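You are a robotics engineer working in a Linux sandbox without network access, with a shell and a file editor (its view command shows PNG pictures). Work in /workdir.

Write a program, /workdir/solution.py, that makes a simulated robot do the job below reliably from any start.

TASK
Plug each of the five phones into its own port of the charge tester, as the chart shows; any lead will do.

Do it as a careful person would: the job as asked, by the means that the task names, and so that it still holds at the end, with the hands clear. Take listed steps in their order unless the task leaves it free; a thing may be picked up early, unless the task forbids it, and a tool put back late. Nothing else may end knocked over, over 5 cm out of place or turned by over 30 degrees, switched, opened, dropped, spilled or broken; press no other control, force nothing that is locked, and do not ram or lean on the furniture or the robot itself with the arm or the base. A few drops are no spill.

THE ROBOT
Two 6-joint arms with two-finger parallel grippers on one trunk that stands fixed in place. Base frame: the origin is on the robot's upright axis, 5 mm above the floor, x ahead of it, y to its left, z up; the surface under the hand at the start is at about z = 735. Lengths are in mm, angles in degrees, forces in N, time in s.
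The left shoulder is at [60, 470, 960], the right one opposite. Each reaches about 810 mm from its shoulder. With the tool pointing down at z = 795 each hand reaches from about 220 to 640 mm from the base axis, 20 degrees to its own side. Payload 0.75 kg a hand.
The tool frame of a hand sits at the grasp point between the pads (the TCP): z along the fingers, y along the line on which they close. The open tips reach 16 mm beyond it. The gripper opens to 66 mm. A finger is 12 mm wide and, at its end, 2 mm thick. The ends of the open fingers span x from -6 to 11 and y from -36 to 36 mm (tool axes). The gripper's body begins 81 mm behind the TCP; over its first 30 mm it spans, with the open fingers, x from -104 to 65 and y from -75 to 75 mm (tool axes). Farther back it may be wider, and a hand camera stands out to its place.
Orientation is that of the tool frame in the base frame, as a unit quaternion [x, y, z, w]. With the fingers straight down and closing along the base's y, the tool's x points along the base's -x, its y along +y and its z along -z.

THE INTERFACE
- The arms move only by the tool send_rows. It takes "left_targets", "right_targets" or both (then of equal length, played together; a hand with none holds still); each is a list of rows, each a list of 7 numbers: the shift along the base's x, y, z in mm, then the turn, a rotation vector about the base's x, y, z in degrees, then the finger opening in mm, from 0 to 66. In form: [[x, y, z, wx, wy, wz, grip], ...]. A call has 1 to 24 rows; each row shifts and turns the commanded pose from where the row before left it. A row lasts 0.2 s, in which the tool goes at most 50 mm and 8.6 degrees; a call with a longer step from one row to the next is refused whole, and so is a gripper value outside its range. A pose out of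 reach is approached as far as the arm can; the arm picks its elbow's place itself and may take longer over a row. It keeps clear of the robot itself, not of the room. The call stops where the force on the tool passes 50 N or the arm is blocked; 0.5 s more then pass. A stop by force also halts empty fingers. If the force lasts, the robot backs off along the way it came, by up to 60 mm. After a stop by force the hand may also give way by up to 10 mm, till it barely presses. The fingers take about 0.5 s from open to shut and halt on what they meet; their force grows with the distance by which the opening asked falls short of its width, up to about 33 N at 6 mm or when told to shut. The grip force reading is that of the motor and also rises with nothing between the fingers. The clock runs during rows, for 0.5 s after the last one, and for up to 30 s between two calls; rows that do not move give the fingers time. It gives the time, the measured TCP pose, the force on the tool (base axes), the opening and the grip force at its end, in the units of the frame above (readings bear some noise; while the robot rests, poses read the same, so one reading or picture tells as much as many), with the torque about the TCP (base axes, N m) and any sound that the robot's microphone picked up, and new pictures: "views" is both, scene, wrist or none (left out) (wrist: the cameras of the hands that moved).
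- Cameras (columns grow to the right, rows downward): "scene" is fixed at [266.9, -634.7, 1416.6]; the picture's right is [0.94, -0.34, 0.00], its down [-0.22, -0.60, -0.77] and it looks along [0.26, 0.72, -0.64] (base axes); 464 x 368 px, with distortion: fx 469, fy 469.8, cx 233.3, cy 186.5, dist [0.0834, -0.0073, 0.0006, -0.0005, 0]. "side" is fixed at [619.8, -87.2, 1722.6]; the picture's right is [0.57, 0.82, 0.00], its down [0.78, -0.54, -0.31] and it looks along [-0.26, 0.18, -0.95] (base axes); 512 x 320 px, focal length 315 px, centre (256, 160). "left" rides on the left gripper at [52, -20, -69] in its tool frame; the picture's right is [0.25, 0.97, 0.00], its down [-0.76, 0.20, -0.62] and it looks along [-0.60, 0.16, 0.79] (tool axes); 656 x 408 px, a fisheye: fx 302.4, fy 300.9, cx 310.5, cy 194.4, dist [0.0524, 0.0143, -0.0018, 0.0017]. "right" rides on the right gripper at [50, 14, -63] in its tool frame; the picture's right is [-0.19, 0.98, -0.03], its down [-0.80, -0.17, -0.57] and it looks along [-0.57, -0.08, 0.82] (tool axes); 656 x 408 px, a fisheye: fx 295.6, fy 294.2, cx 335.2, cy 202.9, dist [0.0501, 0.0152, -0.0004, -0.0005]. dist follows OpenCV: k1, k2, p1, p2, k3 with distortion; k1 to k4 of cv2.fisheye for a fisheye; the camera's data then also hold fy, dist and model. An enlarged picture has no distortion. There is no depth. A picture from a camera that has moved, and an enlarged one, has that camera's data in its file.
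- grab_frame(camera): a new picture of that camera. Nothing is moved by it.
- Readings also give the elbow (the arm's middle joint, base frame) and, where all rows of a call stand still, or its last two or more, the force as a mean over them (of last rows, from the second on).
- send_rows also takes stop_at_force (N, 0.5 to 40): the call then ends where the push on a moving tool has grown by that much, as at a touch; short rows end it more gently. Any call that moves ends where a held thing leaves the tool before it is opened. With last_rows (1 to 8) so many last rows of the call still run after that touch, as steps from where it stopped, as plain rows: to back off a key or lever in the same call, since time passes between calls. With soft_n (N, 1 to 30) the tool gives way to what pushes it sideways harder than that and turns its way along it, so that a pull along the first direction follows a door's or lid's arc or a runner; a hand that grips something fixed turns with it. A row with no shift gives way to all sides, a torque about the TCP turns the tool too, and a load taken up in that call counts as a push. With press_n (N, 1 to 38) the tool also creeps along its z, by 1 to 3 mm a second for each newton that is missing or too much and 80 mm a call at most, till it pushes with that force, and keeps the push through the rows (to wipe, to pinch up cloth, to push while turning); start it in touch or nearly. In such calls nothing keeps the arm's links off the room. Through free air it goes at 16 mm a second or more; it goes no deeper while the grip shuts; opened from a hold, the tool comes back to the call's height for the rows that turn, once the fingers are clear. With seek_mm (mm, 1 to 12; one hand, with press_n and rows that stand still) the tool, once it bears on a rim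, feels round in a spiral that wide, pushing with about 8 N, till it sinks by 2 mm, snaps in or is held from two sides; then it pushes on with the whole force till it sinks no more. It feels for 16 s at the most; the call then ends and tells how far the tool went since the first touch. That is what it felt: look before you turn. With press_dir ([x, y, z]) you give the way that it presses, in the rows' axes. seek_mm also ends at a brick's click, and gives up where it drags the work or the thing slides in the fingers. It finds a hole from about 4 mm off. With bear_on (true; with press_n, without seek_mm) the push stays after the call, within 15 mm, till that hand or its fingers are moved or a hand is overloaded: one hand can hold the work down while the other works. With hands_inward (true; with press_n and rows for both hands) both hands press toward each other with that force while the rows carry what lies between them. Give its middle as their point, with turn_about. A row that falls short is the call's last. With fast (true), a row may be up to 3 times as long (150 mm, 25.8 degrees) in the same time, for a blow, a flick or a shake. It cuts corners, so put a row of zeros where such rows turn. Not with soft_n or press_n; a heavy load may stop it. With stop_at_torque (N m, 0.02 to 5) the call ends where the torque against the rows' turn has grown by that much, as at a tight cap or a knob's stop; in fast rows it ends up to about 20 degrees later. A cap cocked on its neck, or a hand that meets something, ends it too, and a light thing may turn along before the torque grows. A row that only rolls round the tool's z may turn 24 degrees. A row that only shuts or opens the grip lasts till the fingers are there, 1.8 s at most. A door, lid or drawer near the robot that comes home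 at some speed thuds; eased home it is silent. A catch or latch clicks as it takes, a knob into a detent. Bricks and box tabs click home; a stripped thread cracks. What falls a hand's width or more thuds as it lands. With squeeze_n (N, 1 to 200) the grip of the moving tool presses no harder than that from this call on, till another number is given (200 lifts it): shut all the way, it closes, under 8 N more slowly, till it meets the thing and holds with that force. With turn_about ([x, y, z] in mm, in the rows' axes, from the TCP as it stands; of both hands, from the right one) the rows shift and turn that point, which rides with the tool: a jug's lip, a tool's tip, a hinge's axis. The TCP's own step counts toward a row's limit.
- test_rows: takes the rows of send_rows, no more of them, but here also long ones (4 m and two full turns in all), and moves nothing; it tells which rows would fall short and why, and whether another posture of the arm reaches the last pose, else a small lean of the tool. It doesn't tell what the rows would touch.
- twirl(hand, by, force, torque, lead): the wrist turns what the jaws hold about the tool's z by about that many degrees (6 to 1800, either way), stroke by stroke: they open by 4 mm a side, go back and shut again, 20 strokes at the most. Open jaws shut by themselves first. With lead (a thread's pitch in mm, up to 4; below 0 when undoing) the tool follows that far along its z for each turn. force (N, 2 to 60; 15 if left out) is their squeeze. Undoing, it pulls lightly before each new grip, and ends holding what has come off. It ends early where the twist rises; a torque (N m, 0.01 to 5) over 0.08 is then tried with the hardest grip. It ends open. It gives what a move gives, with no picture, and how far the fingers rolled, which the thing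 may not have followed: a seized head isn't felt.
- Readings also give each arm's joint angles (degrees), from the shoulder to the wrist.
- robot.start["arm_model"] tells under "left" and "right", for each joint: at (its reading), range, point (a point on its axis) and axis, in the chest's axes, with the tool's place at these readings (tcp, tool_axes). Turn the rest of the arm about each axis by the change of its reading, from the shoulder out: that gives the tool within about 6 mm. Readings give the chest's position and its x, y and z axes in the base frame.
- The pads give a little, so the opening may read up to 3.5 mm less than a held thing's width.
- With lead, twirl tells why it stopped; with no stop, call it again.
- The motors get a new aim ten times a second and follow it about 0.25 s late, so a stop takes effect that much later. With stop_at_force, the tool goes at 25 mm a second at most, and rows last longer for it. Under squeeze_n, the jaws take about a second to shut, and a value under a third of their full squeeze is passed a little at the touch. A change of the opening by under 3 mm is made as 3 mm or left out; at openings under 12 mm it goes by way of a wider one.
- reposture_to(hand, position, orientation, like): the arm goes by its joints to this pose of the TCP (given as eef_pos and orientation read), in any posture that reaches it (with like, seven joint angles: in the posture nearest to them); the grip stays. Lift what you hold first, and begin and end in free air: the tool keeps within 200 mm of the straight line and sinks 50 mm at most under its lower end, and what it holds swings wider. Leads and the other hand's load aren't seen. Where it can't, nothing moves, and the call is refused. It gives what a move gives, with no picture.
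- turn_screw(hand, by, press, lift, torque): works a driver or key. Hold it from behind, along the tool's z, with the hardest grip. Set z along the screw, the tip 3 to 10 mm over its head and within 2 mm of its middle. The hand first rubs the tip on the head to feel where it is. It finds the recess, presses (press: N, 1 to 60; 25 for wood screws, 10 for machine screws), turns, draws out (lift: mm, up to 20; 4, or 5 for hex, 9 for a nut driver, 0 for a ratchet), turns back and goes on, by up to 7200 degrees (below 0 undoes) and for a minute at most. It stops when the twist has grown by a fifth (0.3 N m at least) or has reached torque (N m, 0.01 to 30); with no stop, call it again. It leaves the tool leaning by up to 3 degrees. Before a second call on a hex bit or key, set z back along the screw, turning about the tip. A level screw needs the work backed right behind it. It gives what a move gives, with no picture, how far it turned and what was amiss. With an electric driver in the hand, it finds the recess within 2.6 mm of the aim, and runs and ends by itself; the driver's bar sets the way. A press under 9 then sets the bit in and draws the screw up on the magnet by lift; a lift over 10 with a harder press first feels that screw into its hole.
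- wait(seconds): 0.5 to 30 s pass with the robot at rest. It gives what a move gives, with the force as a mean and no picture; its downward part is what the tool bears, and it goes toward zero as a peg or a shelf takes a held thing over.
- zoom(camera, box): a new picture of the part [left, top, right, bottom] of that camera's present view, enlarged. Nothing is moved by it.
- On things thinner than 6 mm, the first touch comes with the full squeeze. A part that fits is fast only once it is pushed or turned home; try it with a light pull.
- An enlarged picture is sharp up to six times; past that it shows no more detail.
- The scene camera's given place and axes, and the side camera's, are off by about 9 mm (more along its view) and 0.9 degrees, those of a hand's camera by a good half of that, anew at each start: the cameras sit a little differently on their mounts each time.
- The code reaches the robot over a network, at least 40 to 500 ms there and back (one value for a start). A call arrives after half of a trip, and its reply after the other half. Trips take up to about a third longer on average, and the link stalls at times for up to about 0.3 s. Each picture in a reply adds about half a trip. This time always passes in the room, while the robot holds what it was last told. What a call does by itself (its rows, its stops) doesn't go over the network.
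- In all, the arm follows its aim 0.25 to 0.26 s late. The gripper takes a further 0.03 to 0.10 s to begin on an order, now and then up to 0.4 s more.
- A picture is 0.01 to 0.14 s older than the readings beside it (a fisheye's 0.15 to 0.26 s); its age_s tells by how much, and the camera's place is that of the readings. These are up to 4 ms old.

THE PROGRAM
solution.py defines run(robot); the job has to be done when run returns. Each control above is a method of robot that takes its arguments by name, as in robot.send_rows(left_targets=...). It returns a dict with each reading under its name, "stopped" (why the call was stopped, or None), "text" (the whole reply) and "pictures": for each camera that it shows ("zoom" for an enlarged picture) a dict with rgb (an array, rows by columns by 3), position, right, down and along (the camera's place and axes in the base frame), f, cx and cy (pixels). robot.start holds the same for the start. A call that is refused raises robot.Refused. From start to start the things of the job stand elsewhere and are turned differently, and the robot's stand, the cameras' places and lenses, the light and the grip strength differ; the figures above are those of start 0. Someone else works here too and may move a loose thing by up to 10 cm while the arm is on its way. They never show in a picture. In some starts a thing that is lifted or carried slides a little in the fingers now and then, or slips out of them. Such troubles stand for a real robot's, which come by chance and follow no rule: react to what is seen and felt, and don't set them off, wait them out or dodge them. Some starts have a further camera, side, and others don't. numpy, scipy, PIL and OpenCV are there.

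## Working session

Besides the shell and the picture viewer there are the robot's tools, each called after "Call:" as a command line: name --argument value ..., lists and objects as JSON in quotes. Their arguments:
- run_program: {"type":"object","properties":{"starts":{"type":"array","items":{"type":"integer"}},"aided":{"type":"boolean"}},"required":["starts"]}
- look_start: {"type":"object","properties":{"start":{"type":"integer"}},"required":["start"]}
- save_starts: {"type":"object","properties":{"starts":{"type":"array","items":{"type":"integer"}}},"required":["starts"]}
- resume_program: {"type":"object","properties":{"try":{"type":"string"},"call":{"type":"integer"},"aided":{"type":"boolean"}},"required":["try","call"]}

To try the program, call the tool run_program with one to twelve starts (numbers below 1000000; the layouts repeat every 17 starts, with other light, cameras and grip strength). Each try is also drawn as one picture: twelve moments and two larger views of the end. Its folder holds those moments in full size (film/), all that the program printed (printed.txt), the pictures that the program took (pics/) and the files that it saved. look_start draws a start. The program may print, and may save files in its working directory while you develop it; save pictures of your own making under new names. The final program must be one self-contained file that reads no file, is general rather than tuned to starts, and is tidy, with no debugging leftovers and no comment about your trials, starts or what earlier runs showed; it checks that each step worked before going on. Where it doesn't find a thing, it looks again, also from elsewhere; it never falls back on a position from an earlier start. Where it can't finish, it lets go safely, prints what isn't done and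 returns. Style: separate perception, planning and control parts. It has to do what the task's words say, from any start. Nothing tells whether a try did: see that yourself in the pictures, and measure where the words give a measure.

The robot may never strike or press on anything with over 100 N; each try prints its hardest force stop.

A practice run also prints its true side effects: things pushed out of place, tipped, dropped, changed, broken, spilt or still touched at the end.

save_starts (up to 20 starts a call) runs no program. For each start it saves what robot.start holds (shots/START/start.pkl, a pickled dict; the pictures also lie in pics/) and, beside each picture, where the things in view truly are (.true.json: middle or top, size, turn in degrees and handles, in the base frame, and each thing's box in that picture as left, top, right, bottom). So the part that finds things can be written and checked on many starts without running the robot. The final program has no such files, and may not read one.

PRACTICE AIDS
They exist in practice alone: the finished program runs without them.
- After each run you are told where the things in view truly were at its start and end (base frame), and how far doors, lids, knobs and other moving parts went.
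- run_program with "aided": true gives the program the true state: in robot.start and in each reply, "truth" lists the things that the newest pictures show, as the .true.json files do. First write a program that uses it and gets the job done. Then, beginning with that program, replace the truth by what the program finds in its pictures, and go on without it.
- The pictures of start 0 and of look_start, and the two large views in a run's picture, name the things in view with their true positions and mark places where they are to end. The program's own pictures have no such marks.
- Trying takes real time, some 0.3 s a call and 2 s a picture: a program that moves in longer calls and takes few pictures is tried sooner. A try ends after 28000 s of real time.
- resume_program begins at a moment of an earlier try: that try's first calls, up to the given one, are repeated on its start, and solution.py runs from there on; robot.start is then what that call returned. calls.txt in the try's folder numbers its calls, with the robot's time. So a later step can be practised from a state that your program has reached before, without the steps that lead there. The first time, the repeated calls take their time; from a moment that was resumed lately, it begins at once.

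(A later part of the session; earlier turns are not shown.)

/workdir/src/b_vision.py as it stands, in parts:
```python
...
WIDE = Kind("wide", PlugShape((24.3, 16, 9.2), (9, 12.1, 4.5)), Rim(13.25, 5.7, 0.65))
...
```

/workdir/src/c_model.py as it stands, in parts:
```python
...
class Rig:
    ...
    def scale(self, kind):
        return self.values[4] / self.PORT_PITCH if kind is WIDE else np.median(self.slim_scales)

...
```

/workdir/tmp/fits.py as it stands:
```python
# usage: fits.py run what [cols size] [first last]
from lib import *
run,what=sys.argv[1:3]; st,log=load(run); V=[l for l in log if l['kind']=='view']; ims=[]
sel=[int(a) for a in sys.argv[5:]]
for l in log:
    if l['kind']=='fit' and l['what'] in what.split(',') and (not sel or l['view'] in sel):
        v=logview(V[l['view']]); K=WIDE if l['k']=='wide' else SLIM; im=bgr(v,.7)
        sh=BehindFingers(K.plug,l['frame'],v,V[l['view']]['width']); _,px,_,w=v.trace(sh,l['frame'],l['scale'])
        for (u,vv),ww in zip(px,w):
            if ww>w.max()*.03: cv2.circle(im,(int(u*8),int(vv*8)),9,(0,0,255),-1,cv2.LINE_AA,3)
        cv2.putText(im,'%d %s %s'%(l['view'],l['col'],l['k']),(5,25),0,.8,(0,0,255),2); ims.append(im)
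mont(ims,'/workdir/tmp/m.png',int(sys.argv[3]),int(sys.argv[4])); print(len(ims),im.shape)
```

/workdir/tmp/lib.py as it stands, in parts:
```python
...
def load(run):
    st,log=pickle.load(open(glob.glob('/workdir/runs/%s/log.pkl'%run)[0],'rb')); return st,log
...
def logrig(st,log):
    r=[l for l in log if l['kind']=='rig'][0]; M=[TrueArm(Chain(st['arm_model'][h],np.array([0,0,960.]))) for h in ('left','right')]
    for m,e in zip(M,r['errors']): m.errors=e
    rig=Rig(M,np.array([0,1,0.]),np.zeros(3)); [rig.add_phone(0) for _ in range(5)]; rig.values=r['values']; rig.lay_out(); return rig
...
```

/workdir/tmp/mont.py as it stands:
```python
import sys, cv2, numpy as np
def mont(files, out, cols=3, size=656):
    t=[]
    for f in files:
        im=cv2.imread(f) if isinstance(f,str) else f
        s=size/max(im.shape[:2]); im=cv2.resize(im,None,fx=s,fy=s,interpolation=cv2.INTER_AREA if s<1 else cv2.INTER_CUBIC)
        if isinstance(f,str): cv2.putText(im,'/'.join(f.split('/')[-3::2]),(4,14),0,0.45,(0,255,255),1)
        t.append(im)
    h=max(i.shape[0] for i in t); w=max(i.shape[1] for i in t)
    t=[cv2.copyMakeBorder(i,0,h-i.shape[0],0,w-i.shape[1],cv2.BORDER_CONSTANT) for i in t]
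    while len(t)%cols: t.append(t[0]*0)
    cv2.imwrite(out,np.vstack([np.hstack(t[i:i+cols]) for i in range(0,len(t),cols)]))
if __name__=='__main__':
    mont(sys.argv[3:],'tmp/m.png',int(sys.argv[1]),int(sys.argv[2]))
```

```bash
cd /workdir && cat > tmp/t41.py <<'E'
from lib import *
import re
for d in sorted(glob.glob('/workdir/runs/01[6-9]_start*')):
    run=d.split('/')[-1]
    try: st,log=load(run); rig=logrig(st,log)
    except Exception as e: continue
    txt=open(d+'/printed.txt').read()
    out={'slim':[],'wide':[]}
    for blk in txt.split('STEP ')[1:]:
        k='slim' if ' slim ' in blk.split('\n')[0] else 'wide'
        if 'body' not in blk.split('\n')[0]: continue
        w=re.search(r'width ([\d.]+)',blk)
        if w: out[k].append(float(w.group(1)))
    a=np.sort(rig.values[8::3]); df=np.diff(a)
    sz={t['name'].split()[-1] if 'plug' not in t['name'] else t['name'][:4]:t['size'] for t in st['truth'] if 'lead' not in t['name']}
    print(run,'slim w %.1f'%np.median(out['slim'] or [0]),'give %.2f'%(16*rig.scale(WIDE)-np.median(out['wide'] or [0])),'pitch',df[[0,2,3]],'dz %.2f dx %.2f'%(rig.values[6]+42*rig.scale(WIDE),rig.values[5]),[ (k,[int(x) for x in v]) for k,v in sz.items() if k in('phone','slim','rack')])
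print([t['name'] for t in st['truth']])
E
cd tmp && python3 t41.py; sed -n '/^class Socket/,/^class Rig/p' ../src/c_model.py; sed -n '/^def find_socket/,/^def /p' ../src/d_find.py;  sed -n '/^def align/,/^class /p' ../src/b_vision.py
```

```text
017_start51 slim w 10.8 give 1.01 pitch [80.58 80.26 80.38] dz 39.82 dx 3.97 [('phone', [68, 140, 13])]
017_start52 slim w 10.7 give 1.19 pitch [81.25 81.5  81.45] dz 40.19 dx 4.35 [('phone', [69, 142, 13])]
017_start54 slim w 10.6 give 0.97 pitch [79.08 79.27 79.17] dz 38.62 dx 10.57 [('phone', [67, 138, 13])]
017_start56 slim w 10.6 give 1.15 pitch [79.78 79.58 79.82] dz 39.75 dx 5.68 [('phone', [68, 139, 13])]
017_start60 slim w 10.6 give 1.13 pitch [80.29 80.21 80.49] dz 39.57 dx 2.26 [('phone', [68, 140, 13])]
017_start62 slim w 10.6 give 1.14 pitch [79.96 79.87 80.17] dz 39.55 dx 3.21 [('phone', [68, 139, 13])]
017_start65 slim w 10.7 give 1.09 pitch [81.57 81.72 81.86] dz 40.31 dx -0.27 [('phone', [69, 142, 13])]
017_start66 slim w 11.3 give 16.72 pitch [83.41 83.59 83.67] dz 41.77 dx 3.83 [('phone', [71, 146, 14])]
019_start70 slim w 10.9 give 0.98 pitch [81.96 81.37 81.3 ] dz 40.72 dx 4.19 [('phone', [69, 142, 13])]
019_start72 slim w 11.2 give 0.89 pitch [82.61 82.45 82.59] dz 40.54 dx 3.67 [('phone', [70, 144, 14])]
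019_start74 slim w 11.1 give 1.03 pitch [82.8  82.9  82.77] dz 40.94 dx 1.39 [('phone', [70, 144, 14])]
019_start75 slim w 10.8 give 16.18 pitch [80.38 80.26 80.43] dz 40.97 dx 4.26 [('phone', [68, 140, 13])]
019_start76 slim w 10.9 give 1.03 pitch [81.04 80.98 81.01] dz 39.79 dx 7.26 [('phone', [69, 141, 13])]
019_start78 slim w 10.6 give 1.23 pitch [80.38 80.09 80.01] dz 39.09 dx 7.04 [('phone', [68, 140, 13])]
019_start80 slim w 11.2 give 0.96 pitch [83.88 83.96 84.29] dz 42.32 dx -3.05 [('phone', [71, 146, 14])]
019_start81 slim w 10.3 give 16.86 pitch [78.95 78.98 79.08] dz 38.79 dx 9.74 [('phone', [67, 138, 13])]
019_start84 slim w 10.4 give 1.07 pitch [78.42 78.79 78.83] dz 38.09 dx 3.67 [('phone', [67, 137, 13])]
['white charging lead', 'wide lead plug', 'slim lead plug', 'blue charging lead', 'wide lead plug', 'slim lead plug', 'black charging lead', 'wide lead plug', 'slim lead plug', 'teal charging lead', 'wide lead plug', 'slim lead plug', 'purple charging lead', 'wide lead plug', 'slim lead plug', 'cased phone']
class Socket:
    kind: Kind
    name: str
    frame: np.ndarray = None
    lead: str = None
    home: bool = False
    skew: float = 0

    def entry(self, side):
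        """How a plug stands in the mouth: straight, unless the arm on that side only reaches it a little askew."""
        return pose(turn=-side * self.skew * np.array([1, 0, 1]))


class Rig:
def find_socket(view, socket, scale, opening, spread, least=0.7):
    """The fit of a socket near its expected place, or None where too little of it shows."""
    if in_sight(view, apply(socket.frame, socket.kind.rim.lines[0] * 1.2), opening).mean() < least:
        return None
    shape = BehindFingers(socket.kind.rim, socket.frame, view, opening)
    fit = align([(view, shape)], socket.frame, [0, spread, spread, 0.7, 0, 0, 0.02], scale, count=400)
    return fit if fit.quality > 0.47 else None


def chroma(colour):
def align(sights, frame, spread, scale=1.0, count=250):
    """Fit a shape to one or more (view, shape) pairs by an annealed search round a first guess.

    spread tells how far the guess may be off: three shifts and three turns in its own axes, and its relative size.
    """
    spread = np.array(spread, float)
    free = np.diag(spread)[spread > 0]
    chance = np.random.default_rng(0)

    def placed(guess):
        change = guess @ free
        return frame @ pose(change[:3], change[3:6]), scale * (1 + change[6])

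    def pixels_of(view, points, guesses):
        changes = guesses @ free
        turned = points @ rotation(changes[:, 3:6]).transpose(0, 2, 1) * scale * (1 + changes[:, 6, None, None])
        return view.project(apply(frame, turned + changes[:, None, :3]))

    def scores(traces, guesses, blur):
        return np.mean([np.tensordot(sample(view.edges(blur), pixels_of(view, points, guesses)),
                                     doubled(normals) * weights[:, None], 2)
                        for view, (points, _, normals, weights) in traces], 0)

    best, step = np.zeros((1, len(free))), None
    while step is None or step > 0.15:
        traces = [(view, view.trace(shape, *placed(best[0]))) for view, shape in sights]
        metric = 0
        for view, (points, pixels, normals, weights) in traces:
            rates = ((pixels_of(view, points, best[0] + 1e-3 * np.eye(len(free))) - pixels) * normals).sum(2) * 1e3
            metric = metric + (rates * weights) @ rates.T / len(traces)
        if step is None:
            step = max(np.sqrt(np.trace(metric)) / 4, 1.5)
            guesses = chance.normal(size=(5 * count, len(free)))
        else:
            scatter = np.linalg.inv(metric * len(free) / step ** 2 + 4 * np.eye(len(free)))
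            guesses = best[chance.integers(len(best), size=count)]
            guesses = guesses + chance.normal(size=guesses.shape) @ np.linalg.cholesky(scatter).T
            step *= 0.72
        guesses = np.vstack([best, guesses])
        blur = 2 ** int(np.clip(np.round(np.log2(step)), 0, 3))
        merit = scores(traces, guesses, blur) * np.hypot(1, blur / 1.5) - 0.004 * (guesses ** 2).sum(1)
        best = guesses[np.argsort(-merit)[:25 if step > 1.5 else 8]]
    return Fit(*placed(best[0]), scores(traces, best[:1], 1)[0])


def scan(view, shape, height, headings, scale=1.0, tiles=3, most=12):
    """Rough poses of a level shape at a known height, wherever the picture resembles it; the best come first."""
    reach = 48
    edges = cv2.copyMakeBorder(view.edges(2)[::2, ::2], *[reach] * 4, cv2.BORDER_CONSTANT)
    rows, columns = (np.linspace(0, n - 2 * reach, tiles + 1).astype(int) for n in edges.shape[:2])
    scores = np.zeros((len(headings), rows[-1], columns[-1]), np.float32)
    for (top, bottom), (left, right) in itertools.product(zip(rows, rows[1:]), zip(columns, columns[1:])):
        middle = np.array([left + right, top + bottom])
        for index, heading in enumerate(headings):
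            _, pixels, normals, weights = view.trace(shape, level(view.on_level(middle, height), heading), scale)
            cells = np.clip(np.round((pixels - middle) / 2).astype(int), -reach, reach) + reach
            (u, v), (width, depth) = cells.min(0), np.ptp(cells, axis=0)
            pattern = np.zeros((depth + 1, width + 1, 2), np.float32)
            np.add.at(pattern, (cells[:, 1] - v, cells[:, 0] - u), doubled(normals) * weights[:, None])
            window = edges[top + v:bottom + v + depth, left + u:right + u + width]
            scores[index, top:bottom, left:right] = cv2.matchTemplate(window, pattern, cv2.TM_CCORR)
    peaks = (scores == maximum_filter(scores, (9, 7, 7), mode=("wrap", "nearest", "nearest"))) & (scores > 0.12)
    spots = np.argwhere(peaks)[np.argsort(-scores[peaks])[:most]]
    return [level(view.on_level((2 * u, 2 * v), height), headings[index]) for index, v, u in spots]


# ======================================================================================================================
# Perception: the shapes of fingers, sockets and plugs
# ======================================================================================================================

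class Fingers:
```

```bash
cd /workdir && grep -E "^STEP|width|lying|landed|anew" runs/019_start74/printed.txt | awk '/^STEP/{if(k)printf "%s",b; b="";k=0} {b=b $0 "\n"} /width (15.2|11.5)/{k=1} END{if(k)printf "%s",b}' | cut -c1-150; grep -E "^STEP|width|lying|landed|anew" runs/019_start80/printed.txt | awk '/^STEP/{if(k)printf "%s",b; b="";k=0} {b=b $0 "\n"} /width (15.2|11.5)/{k=1} END{if(k)printf "%s",b}' | cut -c1-150
```

```text
STEP 5 c224 v58 green slim 0.52 (-62,-69,-53) r body@-3 lean 28 [16. 16.] cost 1.1 -> phone 5
   lying 58 q 0.72/1 [ 1.18  0.16 -0.56 -0.89  0.43  0.74]
   lying 59 q 0.68/1 [ 0.56 -0.02 -0.56  1.05  0.13  0.02]
   landed 0.8 miss [-0.38  1.07] plug z -1.1
   width 11.5 excess 0.40
STEP 8 c305 v73 purple slim 0.54 (-71,-286,-35) r body@-3 lean 28 [16. 16.] cost 0.4 -> phone 3
   lying 73 q 0.66/1 [ 1.34 -0.5  -0.69  0.3  -0.93  0.05]
   lying 74 q 0.59/1 [ 0.86  0.01 -0.68  0.44 -0.01  0.08]
   landed 0.3 miss [-0.09  0.25] plug z -1.4
   width 11.5 excess 0.40
STEP 9 c332 v78 black wide 0.56 (-130,48,-51) r body@-3 lean 22 [16. 16.] cost 1.1 -> port 4
   lying 78 q 0.66/1 [ 0.98  0.29 -0.31 -0.95 -0.41 -0.25]
   lying 79 q 0.65/1 [-0.26  0.02  0.4  -0.59  0.25 -0.01]
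   landed 1.4 miss [ 0.56 -1.07] plug z 0.1
   width 15.2 excess 0.52
Trying anew, since the fingers closed to 15.2 mm on the black wide plug.
STEP 16 c609 v123 black wide 0.56 (-150,20,-56) r body@-3 lean 28 [16. 16.] cost 0.6 -> port 4
   lying 123 q 0.66/1 [ 1.07 -0.03 -0.23 -0.3  -0.19 -0.46]
   lying 124 q 0.59/1 [ 0.54  0.04 -0.59  0.15 -0.72 -0.06]
   landed 1.8 miss [0.22 0.63] plug z -0.8
   width 15.2 excess 0.52
Trying anew, since the fingers closed to 15.2 mm on the black wide plug.
STEP 17 c624 v126 black wide 0.56 (-152,20,-57) r body@-3 lean 34 [16. 16.] cost 3.1 -> port 4
   lying 126 q 0.65/1 [ 1.84 -0.03 -0.21 -0.12 -0.12 -0.46]
   lying 127 q 0.61/1 [-0.34 -0.    0.36 -0.28  0.13 -0.14]
   landed 1.9 miss [-0.07  0.04] plug z 0.1
   width 15.2 excess 0.52
Trying anew, since the fingers closed to 15.2 mm on the black wide plug.
STEP 18 c639 v129 black wide 0.56 (-153,19,-59) r body@-3 lean 16 [16. 16.] cost 5.6 -> port 4
   lying 129 q 0.65/1 [ 0.92  0.03 -0.16 -0.16 -0.53 -0.34]
   lying 130 q 0.65/1 [-0.09 -0.01  0.15 -0.5   0.26 -0.06]
   landed 1.8 miss [0.46 1.49] plug z -0.0
   width 15.2 excess 0.52
Trying anew, since the fingers closed to 15.2 mm on the black wide plug.
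STEP 20 c671 v134 black wide 0.54 (-179,24,-63) r body@-3 lean 10 [16. 16.] cost 0.7 -> port 4
   lying 134 q 0.63/1 [ 0.47 -0.03 -0.31 -1.29 -2.28 -0.31]
   lying 135 q 0.59/1 [-0.16 -0.07  0.48 -0.48  1.7  -0.18]
   landed 1.7 miss [-0.91 -0.85] plug z 0.2
   width 15.2 excess 0.52
Trying anew, since the fingers closed to 15.2 mm on the black wide plug.
STEP 1 c134 v45 green slim 0.63 (-98,-120,-13) r body@-3 lean 28 [16. 16.] cost 0.5 -> phone 5
   lying 45 q 0.74/1 [ 1.03 -0.09  0.39  0.32 -3.41  0.28]
   lying 46 q 0.71/1 [-0.08  0.04 -0.03  0.23  1.05 -0.04]
   landed 1.2 miss [0.6  0.35] plug z 0.4
   width 11.5 excess 0.65
```

```bash
cd /workdir && cat > tmp/t42.py <<'E'
from lib import *
import re
for d in sorted(glob.glob('/workdir/runs/'+sys.argv[1])):
    run=d.split('/')[-1]
    try: st,log=load(run); rig=logrig(st,log)
    except Exception as e: continue
    txt=open(d+'/printed.txt').read()
    a=np.sort(rig.values[8::3]); s=np.sort(np.diff(a))[:3].mean()/82
    out={'l':[],'r':[]}
    for blk in txt.split('STEP ')[1:]:
        h=blk.split('\n')[0]; k='slim' if ' slim ' in h else 'wide'
        m=re.search(r' ([lr]) (body|cord)@\S+ lean (\d+)',h)
        w=re.search(r'width ([\d.]+)',blk); ld=re.search(r'landed (\S+)',blk)
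        if w: out[m.group(1)].append('%s%.1f'%((k[0],float(w.group(1))-(12*s if k=='slim' else 16*rig.scale(WIDE))) if m.group(2)=='body' else ('c',float(w.group(1)))))
    print(run[4:],' | '.join(k+' '+' '.join(out[k]) for k in out))
E
cd tmp; python3 t42.py '01[79]_*'
```

```text
start51 l c2.6 c2.1 c2.0 s-1.1 s-1.0 w-1.0 c2.3 w-1.1 w-1.0 | r s-1.0 c2.3 s-1.1 w-1.0 w-1.0 c2.3 c2.1 c2.4 c2.1 w-1.1
start52 l s-1.2 c2.1 c1.7 c2.3 c2.3 s-1.2 w-1.2 w-1.2 w-1.2 c2.1 w-1.2 c2.1 c2.3 w-1.2 c1.9 c1.9 c2.1 c2.5 c2.3 c1.7 w-1.2 c1.5 c1.7 w0.9 w0.7 | r c2.3 s-1.2 s-1.2 w-1.2 w-1.2 s-1.2 w-1.2 s-1.2
start54 l c2.2 s-1.0 s-1.0 w-0.8 c1.6 w-1.0 c2.0 c2.2 w-1.0 c1.8 c2.0 s-1.0 | r c1.8 w-1.0 s-1.0 c2.4 s-1.0 c2.4 w-1.0 w-1.0 c2.2 s-1.2
start56 l c1.9 c3.6 c2.4 w-1.2 c2.6 w-1.2 c2.2 c1.7 c1.7 c1.7 c1.9 s-1.1 w-1.2 s-1.1 w-1.2 w-1.2 c2.4 c2.2 s-1.1 | r s-1.1 c1.9 c2.2 c1.4 c1.7 c1.9 s-1.1 c1.7 c1.7 c1.4 w-1.2 w-1.2
start60 l s-1.2 s-1.2 c2.0 c2.0 c2.0 c2.3 c2.0 w-1.1 w-1.1 s-1.2 c0.0 | r w-1.1 s-1.2 w-1.1 s-1.2 w-1.1 c2.0 s-1.2 w-1.1
start62 l w-1.1 s-1.1 s-1.1 w-1.1 c2.2 c2.2 c2.4 c2.4 c2.4 c2.4 c2.2 c2.4 c2.2 c2.4 w-1.1 | r c2.0 s-1.1 c2.0 c2.2 c2.2 s-1.1 c2.0 c2.2 w-1.1 c2.0 c2.0 c2.4 c2.0 w-1.1 w-1.1 c2.4 w-1.1 c1.8 c0.0 c2.4 c2.0 s-1.1 w-1.1 c2.0
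start65 l w-1.1 s-1.3 s-1.3 w-1.1 c2.1 s-1.1 c2.1 c2.3 s-1.3 c2.5 c1.9 | r s-1.3 c2.1 c1.9 c1.3 w-1.1 c1.9 c1.9 c1.9 c2.5 c2.1 w-1.1 c2.3 c2.5 c2.5 c2.5 c0.0 s-1.3 c1.5 c1.3 w-1.1 w-1.1
start66 l s-0.9 s-0.9 c2.2 c2.9 c1.9 s-0.9 s-0.9 c2.9 | r 
start70 l s-1.0 s-1.0 w-1.0 s-1.0 c1.9 w-1.0 w-1.0 c1.6 c1.3 w-1.0 | r s-1.0 w-1.0 w-1.0 w-1.0 s-1.0
start72 l w-0.9 s-0.9 w-0.9 s-0.9 c2.0 s-0.9 c2.3 w-0.9 | r s-0.9 s-0.9 w-0.9 s-0.9 w-0.9 w-0.9
start74 l c2.2 c2.6 c2.2 s-1.0 s-1.0 w-1.0 w-1.0 w-1.0 s-1.0 w-1.0 s-1.0 | r s-0.6 w-1.0 w-1.0 s-0.6 w-0.6 w-0.6 w-0.6 w-0.6 c2.2 w-0.6 w-1.0
start75 l  | r s-1.0 s-1.0
start76 l w-1.0 w-1.0 s-1.0 s-1.0 w-1.0 w-1.0 w-1.0 w-1.0 w-1.0 c2.8 c2.5 c2.0 w-1.0 c2.2 s-1.0 | r s-1.0 s-1.0
start78 l c1.6 s-1.1 s-1.1 | r s-1.1 s-1.1 s-1.1 s-1.1 w-1.2
start80 l s-1.1 w-1.0 c2.2 c2.0 | r w-1.0 s-0.8 s-1.1 w-1.0 w-1.0
start81 l  | r c2.1 c1.6 s-1.3
start84 l s-1.1 w-1.1 s-0.9 w-1.1 c1.6 s-1.1 c2.7 c2.7 c2.3 w-1.1 | r s-0.9 w-1.0 s-1.1 w-1.1 w-1.0 w-1.1
```

```bash
cd /workdir && python3 tmp/fits.py 019_start74 held 3 500 97 98 104 && cp tmp/m.png tmp/a.png && python3 tmp/fits.py 019_start76 held,lying 3 500 74 75 76 && cp tmp/m.png tmp/b.png && python3 -c "
import cv2,numpy as np
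cv2.imwrite('tmp/m.png',np.vstack([cv2.imread('tmp/a.png'),cv2.imread('tmp/b.png')]))"; grep -A6 "^STEP 6 " runs/019_start76/printed.txt | cut -c1-150
```

```text
3 (656, 656, 3)
3 (656, 656, 3)
STEP 6 c303 v74 white wide 0.56 (-48,252,21) l body@-3 lean 28 [16. 16.] cost 1.9 -> port 1
   lying 74 q 0.71/1 [-0.7  -0.03 -0.26  0.22  0.64  0.2 ]
   lying 75 q 0.69/1 [-0.05  0.05  0.04 -0.25  0.18 -0.08]
   landed 0.3 miss [-0.24 -0.44] plug z -0.2
   width 15.7 excess 0.12
   held 76 q 0.36/7 [ 5.66  0.19  1.92  0.8  -0.92  0.7 ] ('wide', [464.0, 188.0, 784.0], 13.0, 125)
   mouth True [-0.    0.02 -0.24]
```

View /workdir/tmp/m.png

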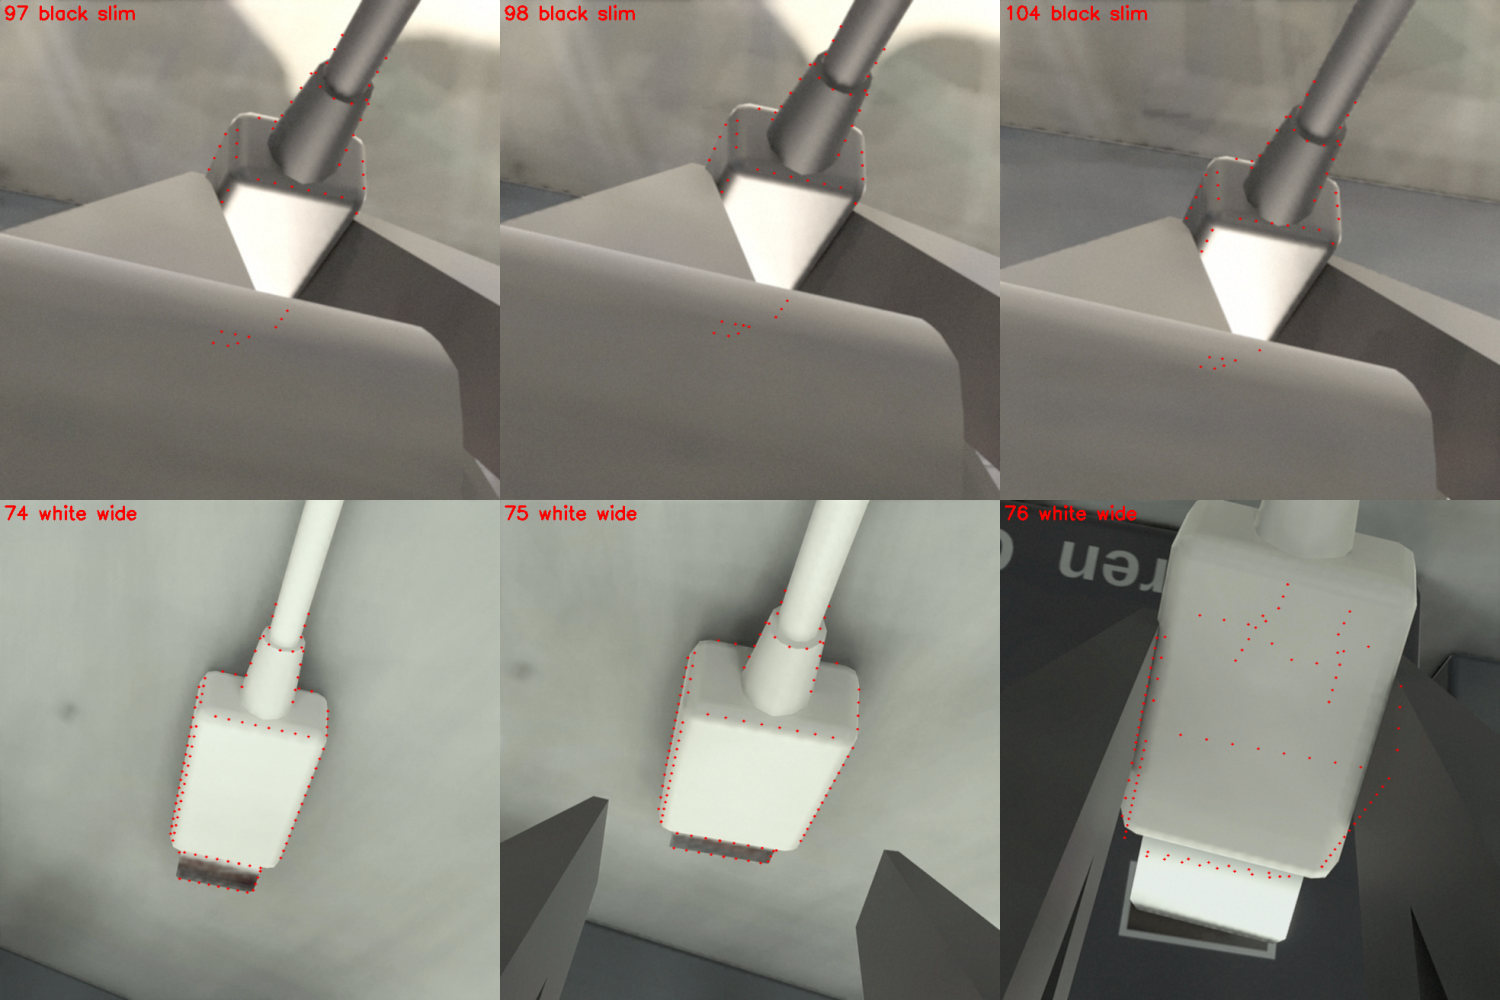

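```bash
cd /workdir && sed -n '1,/^@dataclass(eq=False)/p' src/c_model.py | sed -n '5,200p'; cat src/g_survey.py | sed -n '5,200p'; grep -A3 "call 354" runs/019_start80/printed.txt | cut -c1-200; for r in runs/01[79]_*; do echo -n "$r $(grep -c 'mouth False' $r/printed.txt)/$(grep -c 'mouth ' $r/printed.txt); "; done
```

```text
class TrueArm:
    """An arm whose links are off from the motors' angles, by a fixed amount and by yielding to their weight."""
    SPREAD = np.array([0.8, 0.6, 0.8, 2.5, 1.2, 3.5] + [0.06, 0.12, 0.8, 0.8] + [0.7] * 3 + [0.3] * 3)
    LEAST_ELBOW, LEAST_BEND, MOST_ROLL = 20, 7, 132
    ROOM = np.array([7, 1.2, 8, 7, 7, 7])
    NEAREST_TO_TRUNK = (262, 0, 810)

    def __init__(self, chain):
        self.chain, self.errors = chain, np.zeros(len(self.SPREAD))
        self.low, self.high = (chain.limits + (2.3, -2.3)).T
        self.low[2:5], self.high[3] = (self.LEAST_ELBOW, -self.MOST_ROLL, self.LEAST_BEND), self.MOST_ROLL
        self.wrist = apply(inverse(chain.tool), chain.points[4])
        self.stretch = self.span(chain.forward(self.low))

    def span(self, tool):
        """The distance from the shoulder to the wrist."""
        return np.linalg.norm(tool[..., :3, :3] @ self.wrist + tool[..., :3, 3] - self.chain.points[1], axis=-1)

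    def effects(self, angles):
        """The turn of each link for a unit of each error of the joints."""
        return np.c_[np.eye(6), np.diag(self.chain.weight(angles))[:, 1:5]]

    def offsets(self, angles):
        return self.effects(angles) @ self.errors[:-6]

    @property
    def fingers(self):
        return pose(self.errors[-6:-3], self.errors[-3:])

    def tool(self, angles):
        return self.chain.forward(angles + self.offsets(angles)) @ self.fingers

    def sensitivity(self, angles, spot):
        """The shift of a spot in the tool's frame for a unit of each error."""
        links = angles + self.offsets(angles)
        axes = self.chain.forward(links)[:3, :3]
        return np.c_[self.chain.jacobian(links, spot)[:3] @ self.effects(angles), axes,
                     axes @ np.radians(np.cross(np.eye(3), spot)).T]

    def solve(self, target, near, room=0.0):
        """The motor angles for a true pose, or None where that is out of reach or the wrist nearly straight."""
        links = self.chain.solve(target @ inverse(self.fingers), near)
        if links is None:
            return None
        angles = links - self.offsets(links - self.offsets(links))
        return angles if self.room(angles) > room else None

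    def room(self, angles):
        """How far the joints are from the ends of their ways, and the hand from the trunk, where 1 is ample."""
        ahead = (apply(self.chain.forward(angles), (0, 0, -60)) - self.NEAREST_TO_TRUNK) @ (1, 0, 0.45)
        return min(ahead / 10, *(np.minimum(angles - self.low, self.high - angles) / self.ROOM))

    def reaches(self, *targets, room=1.0):
        """Whether the arm, coming from above, gets to each of some poses."""
        if max(map(self.span, targets)) > self.stretch:
            return False
        angles = self.chain.zero
        for target in targets:
            angles = self.line(angles, target, 200)[-1]
            if angles is None or self.room(angles) < room:
                return False
        return True

    def line(self, angles, target, step, righting=0.0):
        """Motor angles along a straight line to a true pose, with None where it is out of reach.

        Half way along, the tool gives up a share of its lean, which keeps the wrist from straightening.
        """
        start, line = self.tool(angles), []
        change = difference(target, start)
        count = int(max(np.linalg.norm(change[:3]), 4.5 * np.linalg.norm(change[3:])) / step) + 1
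        for part in np.arange(1, count + 1) / count:
            between = pose(turn=change[3:] * part) @ start
            lean = np.degrees(np.cross((0, 0, -1), between[:3, 2]))
            between = pose(turn=-lean * righting * 4 * part * (1 - part)) @ between
            between[:3, 3] = start[:3, 3] + change[:3] * part
            line.append(self.solve(between, angles))
            angles = angles if line[-1] is None else line[-1]
        return line

    def path(self, angles, targets, step):
        """Motor angles along straight lines through true poses, or None."""
        path = [angles]
        for target in targets:
            best = []
            for righting in (0, 0.4, 0.8):
                line = self.line(path[-1], target, step, righting)
                if line[-1] is not None:
                    best = max(best, [angles for angles in line if angles is not None], key=len)
                if len(best) == len(line):
                    break
            if not best:
                return None
            path += best
        return path[1:]


@dataclass(eq=False)
def calibrate_camera(arm):
    """Find the camera's true place on the hand from how it sees the fingers."""
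    for x, y in ((300, 120), (260, 200), (340, 60), (240, 100)):
        arm.move(hand_pose((x, arm.side * y, TABLE_GUESS + 120), 0, 0))
        views, openings = [], []
        for opening in (26, 60):
            arm.grip(opening)
            views.append(arm.look(apply(arm.tool, (2, 0, 10)), 80 + opening))
            openings.append(arm.width)
        fit = find_fingers(views, openings)
        if fit.quality > 0.4:
            arm.mount, arm.opening = inverse(fit.frame) @ arm.mount, 66
            return
    raise Trouble(f"the {arm.name} camera does not make out its fingers")


def face(arm, place, heading, back, up, lean):
    """Bring the hand before a place, or as near to that as the arm reaches."""
    outward = np.degrees(np.arctan2(*(place - arm.chain.points[0])[1::-1]))
    for farther, part, less in ((0, 0, 0), (0, 0, 15), (0, 0.25, 0), (30, 0.3, 0), (60, 0.5, 0), (100, 0.65, 0),
                                (150, 0.8, 0), (200, 0.85, 0), (260, 0.9, 0)):
        turned = heading + part * (outward - heading)
        stance = apply(level(place, turned), (-back - farther, 0, min(up + 0.4 * farther + 50 * part, 170)))
        target = hand_pose(stance, turned, lean - less)
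        if arm.model.reaches(target):
            return arm.move(target)
    raise Trouble(f"the {arm.name} arm gets no view of {np.round(place)}")


def seek_tester(arms):
    """A first guess of the rig, from wherever one of the hands sees its ports."""
    for (x, y, heading), arm in itertools.product(((370, 70, 0), (390, 210, 10), (440, 80, -15), (310, 60, 0)), arms):
        arm.move(hand_pose((x, arm.side * y, TABLE_GUESS + 195), arm.side * heading, 38))
        ahead = level(arm.tool[:3, 3] * (1, 1, 0), arm.side * heading)
        ports = find_ports([arm.look(apply(ahead, (170, across, TABLE_GUESS + 40)), 110) for across in (-150, 0, 150)])
        arm.park()
        if ports:
            return Rig([each.model for each in arms], ports[0][1], ports[-1][1])
    raise Trouble("the tester's ports are nowhere to be seen")


def sight_ports(arm, rig):
    """Show an arm that is not yet calibrated all five ports, so that it cannot take one for another."""
    for stance in ((130, 140, 30), (170, 150, 38), (110, 100, 33)):
        face(arm, rig.frame[:3, 3], heading_of(rig.frame), *stance)
        ports = find_ports([arm.look(rig.frame[:3, 3], 120)])
        if ports:
            for socket, (view, place) in zip(rig.ports, ports):
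                rig.note(arm, view, socket, place)
            return rig.adjust()
    raise Trouble(f"the {arm.name} camera does not find the tester's ports")


def sight_sockets(arm, rig, place, spread):
    view = arm.look(place, 100)
    for socket in rig.sockets:
        fit = find_socket(view, socket, rig.scale(socket.kind), arm.width, spread)
        if fit:
            rig.note(arm, view, socket, fit.place)
    rig.adjust()


def sight_phones(arm, rig, colours, stance):
    for across in arm.side * np.array([140, 220, 300]):
        place = apply(rig.frame, (0, across, 0))
        face(arm, place, heading_of(rig.frame), *stance)
        view = arm.look(place, 110)
        for spot, colour in find_phones(view, rig):
            known = [phone for phone in rig.phones if np.linalg.norm(phone.frame[:3, 3] - spot) < 50]
            if not known:
                phone = rig.add_phone(apply(inverse(rig.frame), spot)[1])
                colours[phone] = colour
                rig.note(arm, view, phone, spot)
        rig.adjust()


def survey(arms):
    """Find the ports and the phones with their colours, and calibrate both arms on them."""
    rig, colours = seek_tester(arms), {}
    arms = sorted(arms, key=lambda arm: -arm.side * rig.frame[1, 3])
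    for arm in arms:
        calibrate_camera(arm)
        sight_ports(arm, rig)
        for turn, back, up, lean, spread in ((-20, 100, 90, 35, 6), (10, 80, 70, 22, 5), (-30, 60, 35, 30, 4),
                                             (0, 50, 20, 35, 3)):
            place = apply(rig.frame, (0, arm.side * 16, 0))
            face(arm, place, heading_of(rig.frame) + arm.side * turn, back, up, lean)
            sight_sockets(arm, rig, place, spread)
        sight_phones(arm, rig, colours, (85, 85, 22))
        arm.park()
    for stance, arm in itertools.product(((70, 50, 30), (100, 110, 18)), arms):
        if len(rig.phones) < 5:
            sight_phones(arm, rig, colours, stance)
            arm.park()
    if len(rig.phones) < 5:
        raise Trouble(f"only {len(rig.phones)} phones are to be seen")
    for arm in arms:
        for phone in [phone for phone in rig.phones if apply(inverse(rig.frame), phone.frame[:3, 3])[1] * arm.side > 0]:
            for turn, back, up, lean in ((-20, 60, 70, 12), (15, 45, 20, 30)):
                face(arm, phone.frame[:3, 3], heading_of(rig.frame) + arm.side * turn, back, up, lean)
                sight_sockets(arm, rig, phone.frame[:3, 3], 3)
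        arm.park()
    return rig, colours


def sight_chart(arms, rig):
    for (across, height), arm in itertools.product(((60, 290), (180, 250), (-100, 330)), arms):
        place = apply(rig.frame, (220, across, 110))
        face(arm, place, heading_of(rig.frame), 290, height - 150, 55)
        swatches = read_chart(arm.look(place, 130))
        arm.park()
        if swatches:
            return swatches
    raise Trouble("the chart cannot be read")


def look_down(arm, place, height, half):
    """A view of the table round a place, from nearly straight above."""
    for back, turn in itertools.product((0.3, 0.45, 0.6), (0, 25, 50, -30)):
        heading = -arm.side * turn
        target = hand_pose(apply(level(place, heading), (45 - back * height, 0, height - 80)), heading, 0)
        if arm.model.reaches(target):
            arm.move(target)
            return arm.look(place, half)
    raise Trouble(f"the {arm.name} arm gets no view of {np.round(place)}")


   [call 354] ['right hand out of reach, approached as far as the arm can: row 6 (row 6: joint 2 at its end (1 is at the shoulder); short by 10.0 mm and 0.0 degrees)']
   seat 82 port 1 [-2.6   0.69 -0.42  1.17  1.85 -0.64] False
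Pressing the plug in port 1 home.
Traceback (most recent call last):
runs/017_start51 1/13; runs/017_start52 5/12; runs/017_start54 0/10; runs/017_start56 3/10; runs/017_start60 0/10; runs/017_start62 2/13; runs/017_start65 2/16; runs/017_start66 0/2; runs/019_start70 0/10; runs/019_start72 1/19; runs/019_start74 14/19; runs/019_start75 0/2; runs/019_start76 1/15; runs/019_start78 1/15; runs/019_start80 0/8; runs/019_start81 0/2; runs/019_start84 0/10; 
```

```bash
cd /workdir && cat tmp/trail.py; cd tmp; python3 trail.py 019_start78 221 262 | cut -c1-170; grep -A8 "^STEP 5 " ../runs/019_start78/printed.txt | cut -c1-200
```

```text
from lib import *
run=sys.argv[1]; a,b=map(int,sys.argv[2:4]); st,log=load(run); rig=logrig(st,log); c=0
for l in log:
    if l['kind']=='send': l.setdefault('call',c+1)
    c=l.get('call',c)
    if l['kind']=='send' and a<=c<=b:
        M=rig.models[l['h']=='right']; T=M.tool(l['q']); p=apply(inverse(rig.frame),apply(T,CORNER))+(0,0,rig.frame[2,3]-rig.table)
        print(c,l['h'][0],p.round(1),'w',l['width'],'lag',(l['aim']-l['q']).round(1),'F',(rig.frame[:3,:3].T@l['F']).round())
    if l['kind']=='view' and a<=c<=b: print(c,'view',l['index'],l['tag'])
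221 view 61 sight
222 r [-28.6 140.   35.9] w 10.6 lag [ 0.2 -2.5  0.1 -0.5 -0.3  0.4] F [ 8. 14. -4.]
223 r [-21.6 140.7  38.3] w 10.6 lag [-0.2 -0.5 -0.9 -0.1  0.5 -0.3] F [ -7. -11.   1.]
224 r [-15.6 138.2  35.6] w 10.6 lag [-0.1 -0.7 -0.7 -0.2  0.3 -0.3] F [ -6. -10.   1.]
225 r [-14.8 139.6  37.3] w 10.6 lag [-0.5 -0.3 -1.2 -0.1  0.3 -0.5] F [ -7. -12.   2.]
226 r [-13.3 139.6  37.2] w 10.6 lag [-1.6 -0.6 -0.9 -0.6  0.  -0. ] F [-6. -6.  2.]
227 r [-13.3 139.6  37.2] w 10.6 lag [-1.7 -0.3 -1.4 -0.5  0.2 -0.2] F [-9. -8.  1.]
228 r [-12.6 140.1  36.8] w 10.6 lag [-3.9 -0.8 -0.8 -1.2 -0.7 -0.4] F [-9.  3.  7.]
229 r [-12.9 139.   37.1] w 10.6 lag [-0.2 -1.   0.1 -0.2 -0.4  0. ] F [2. 2. 0.]
230 r [-14.  138.5  36.9] w 10.6 lag [ 0.2 -2.3 -0.1 -0.  -0.   0.1] F [10. 16. -4.]
231 r [-27.1 143.   33.8] w 10.6 lag [ 0.1 -0.7 -0.9 -0.2  0.4  0. ] F [2. 5. 1.]
232 view 62 sight
233 r [-29.3 138.6  33.7] w 10.6 lag [ 0.  -2.4 -0.2 -0.3  0.1  0.2] F [ 6. 14. -4.]
234 r [-21.5 137.1  37.7] w 10.6 lag [-0.2 -0.5 -0.8 -0.  -0.1 -0.3] F [ -5. -11.   1.]
235 r [-15.5 138.3  36.6] w 10.6 lag [-0.2 -0.6 -0.5  0.1 -0.2 -0.1] F [ -6. -12.   2.]
236 r [-14.5 139.7  36.5] w 10.6 lag [-0.6 -0.4 -0.9  0.2 -0.1 -0.5] F [ -8. -13.   2.]
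237 r [-14.  140.   36.2] w 10.6 lag [-1.8 -0.5 -1.  -0.2 -0.1 -0.3] F [-0.  7.  7.]
238 r [-13.  140.7  36.4] w 10.6 lag [-3.9 -0.4 -1.6 -0.9 -0.  -0.3] F [-8.  4.  6.]
239 r [-13.2 139.5  36.7] w 10.6 lag [-0.3 -1.   0.5 -0.2 -0.8 -0.2] F [ -6. -11.   1.]
240 r [-13.3 139.3  36.4] w 10.6 lag [ 0.2 -2.  -0.5  0.1  0.6  0.1] F [ 7. 11. -3.]
241 r [-26.7 138.   34. ] w 10.6 lag [ 0.3 -0.3 -1.6 -0.1  0.5 -0.1] F [-3. -5.  0.]
242 view 63 sight
243 r [-30.7 138.4  32.5] w 10.6 lag [-0.2 -1.9 -1.4  0.2  0.7 -0.6] F [ 3.  5. -4.]
244 r [-22.3 137.8  34.6] w 10.6 lag [-0.3 -0.1 -1.6  0.2  0.6 -0.9] F [ -6. -10.   1.]
245 r [-16.1 138.   36.9] w 10.6 lag [-0.2 -0.4 -0.8 -0.  -0.1 -0.5] F [ -7. -12.   1.]
246 r [-13.6 141.1  36. ] w 10.6 lag [-0.5 -0.8 -0.2 -0.1 -0.2 -0.5] F [-1.  2.  2.]
247 r [-13.8 141.3  34.3] w 10.6 lag [-1.9 -0.5 -1.5 -0.5  0.5 -0.6] F [-1.  6.  2.]
248 r [-13.7 140.6  34.1] w 10.6 lag [-4.  -0.8 -1.2 -1.2 -0.5 -0.3] F [-18. -13.  -1.]
249 r [-13.5 141.3  33.2] w 10.6 lag [-6.2 -0.9 -1.4 -1.9 -0.8 -0.6] F [-23. -15.  -0.]
250 r [-13.6 141.7  33.3] w 10.6 lag [-7.1 -1.2 -1.1 -2.6 -1.8 -0.8] F [-21.  -2.   1.]
251 r [-12.7 132.2  24.5] w 10.6 lag [ 0.1 -1.  -2.1  0.2  0.7 -0.4] F [ 6. 12. -4.]
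252 r [-15.6 136.4  32.3] w 10.6 lag [ 0.1 -2.5 -0.5  0.  -0.2 -0.2] F [ 6. 10. -3.]
253 r [-27.6 137.2  31.6] w 10.6 lag [ 0.2 -0.4 -1.2  0.   0.3 -0. ] F [-0. -3.  2.]
254 view 64 sight
255 r [-28.8 136.9  31.9] w 10.6 lag [-0.1 -2.  -1.6  0.4  0.5 -0.5] F [ 2.  3. -5.]
256 r [-20.3 137.5  36. ] w 10.6 lag [-0.2 -0.  -1.7  0.   0.5 -0.5] F [ -6. -11.   1.]
257 r [-16.4 139.4  37.5] w 10.6 lag [-0.2 -0.1 -1.4 -0.   0.3 -0.5] F [ -7. -12.   1.]
258 r [-13.  140.1  35.8] w 10.6 lag [-0.4 -0.2 -1.5 -0.   0.4 -0.5] F [ -7. -12.   2.]
259 r [-12.9 140.4  35.8] w 10.6 lag [-1.8 -0.6 -0.8 -0.5 -0.6 -0.2] F [-10. -11.   2.]
260 r [-12.8 140.9  35.6] w 10.6 lag [-4.  -0.7 -0.9 -1.2 -1.1 -0.7] F [-11.   1.   5.]
261 r [-13.2 138.9  35.6] w 10.6 lag [-0.4 -0.  -1.8  0.5  0.7 -0.6] F [-1. -3.  2.]
262 r [-13.9 138.1  35.5] w 10.6 lag [ 0.2 -1.9 -1.   0.2  0.4 -0.3] F [ 8. 14. -4.]
STEP 5 c286 v69 black slim 0.58 (-63,211,38) r body@-3 lean 34 [16. 16.] cost 0.9 -> phone 4
   lying 69 q 0.62/1 [ 1.02 -0.1  -0.27 -1.39 -2.66  0.79]
   lying 70 q 0.59/1 [ 0.2   0.05 -0.08 -0.6   0.85  0.01]
   landed 1.4 miss [0.86 0.64] plug z -0.3
   width 10.6 excess 0.00
   held 71 q 0.59/1 [ 0.81 -0.19 -0.43 -0.43 -4.77 -0.21] ('slim', [496.0, -33.0, 779.0], -12.0, 94)
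   mouth True [ 3.93 -0.85  0.  ]
   touch aim [ 0. -0.] (-9.5 0.7 1.4) (-4.2 0.9 -0.3) (-3.1 1.8 -0.1)
   press False 3N(-2.7 2.1 -0.2) 8N(-2.2 2.8 -0.5) (-2.6 1.8 -0.2)
```

```bash
cd /workdir && cat > tmp/t43.py <<'E'
from lib import *
import re
rows=[]
for d in sorted(glob.glob('/workdir/runs/'+sys.argv[1])):
    run=d.split('/')[-1]
    try: st,log=load(run)
    except Exception as e: continue
    txt=open(d+'/printed.txt').read(); blks=txt.split('STEP ')[1:]; i=-1; S={}
    for l in log:
        if l['kind']=='step': i+=1
        if l['kind']=='send' and l.get('ins'): S.setdefault(i,[]).append(l)
    for i,L in S.items():
        b=blks[i]; h=b.split('\n')[0]; t=re.search(r'touch aim \[.*?\] (.*)',b)
        if not t: continue
        P=np.array([[float(x) for x in p.split()] for p in re.findall(r'\((.*?)\)',t.group(1))]); first=re.search(r'press (\w+)',b)
        q=L[2]['q'] if len(L)>2 else L[-1]['q']
        rows.append((q[2],q[1],q[4],max(np.linalg.norm(l['F']) for l in L[:9]),np.abs(P[1:,1:]).max(),first.group(1) if first else '?',len(re.findall('touch aim',b)),run[4:],re.search(r' ([lr]) body\S+ lean (\d+)',h).groups(),h.split('-> ')[1]))
rows.sort()
for r in rows[:int(sys.argv[2])]: print('elbow %.0f J2 %.0f J5 %.0f F %.0f err %.1f'%r[:5],*r[5:])
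R=np.array([r[:5] for r in rows]); ok=np.array([r[5]=='True' for r in rows])
for a,b in((0,35),(35,42),(42,50),(50,60),(60,75),(75,180)):
    m=(R[:,0]>=a)&(R[:,0]<b)
    if m.any(): print(a,b,m.sum(),'F %.0f max %.0f err %.2f first %.2f'%(R[m,3].mean(),R[m,3].max(),R[m,4].mean(),ok[m].mean()))
E
cd tmp; python3 t43.py '01[79]_*' 16
```

```text
elbow 34 J2 64 J5 80 F 24 err 0.6 None 1 start80 ('r', '10') port 1
elbow 42 J2 61 J5 71 F 29 err 1.8 False 2 start51 ('l', '10') port 2
elbow 44 J2 64 J5 57 F 19 err 0.9 False 2 start62 ('r', '40') phone 4
elbow 44 J2 61 J5 67 F 16 err 1.0 False 5 start78 ('r', '28') phone 4
elbow 44 J2 63 J5 43 F 23 err 2.5 False 3 start62 ('l', '40') phone 1
elbow 44 J2 61 J5 61 F 32 err 1.2 True 1 start72 ('r', '28') port 3
elbow 44 J2 64 J5 59 F 24 err 1.5 True 1 start74 ('l', '40') port 2
elbow 45 J2 61 J5 52 F 36 err 0.8 True 1 start65 ('l', '34') port 1
elbow 45 J2 60 J5 65 F 15 err 1.8 False 4 start78 ('r', '34') phone 4
elbow 45 J2 63 J5 61 F 21 err 1.8 True 1 start70 ('r', '45') port 3
elbow 46 J2 61 J5 59 F 34 err 0.9 True 1 start54 ('r', '28') port 3
elbow 46 J2 59 J5 56 F 37 err 2.0 True 1 start56 ('l', '22') port 2
elbow 47 J2 59 J5 50 F 40 err 1.3 True 1 start62 ('l', '28') phone 2
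elbow 47 J2 61 J5 57 F 32 err 0.8 True 1 start54 ('l', '34') port 4
elbow 47 J2 60 J5 60 F 29 err 0.4 True 1 start52 ('l', '28') port 1
elbow 47 J2 59 J5 56 F 30 err 0.6 False 2 start76 ('r', '28') phone 5
0 35 1 F 24 max 24 err 0.60 first 0.00
42 50 17 F 27 max 40 err 1.21 first 0.65
50 60 11 F 26 max 37 err 1.20 first 0.73
60 75 19 F 24 max 41 err 1.10 first 0.74
75 180 89 F 21 max 37 err 0.95 first 0.84
```

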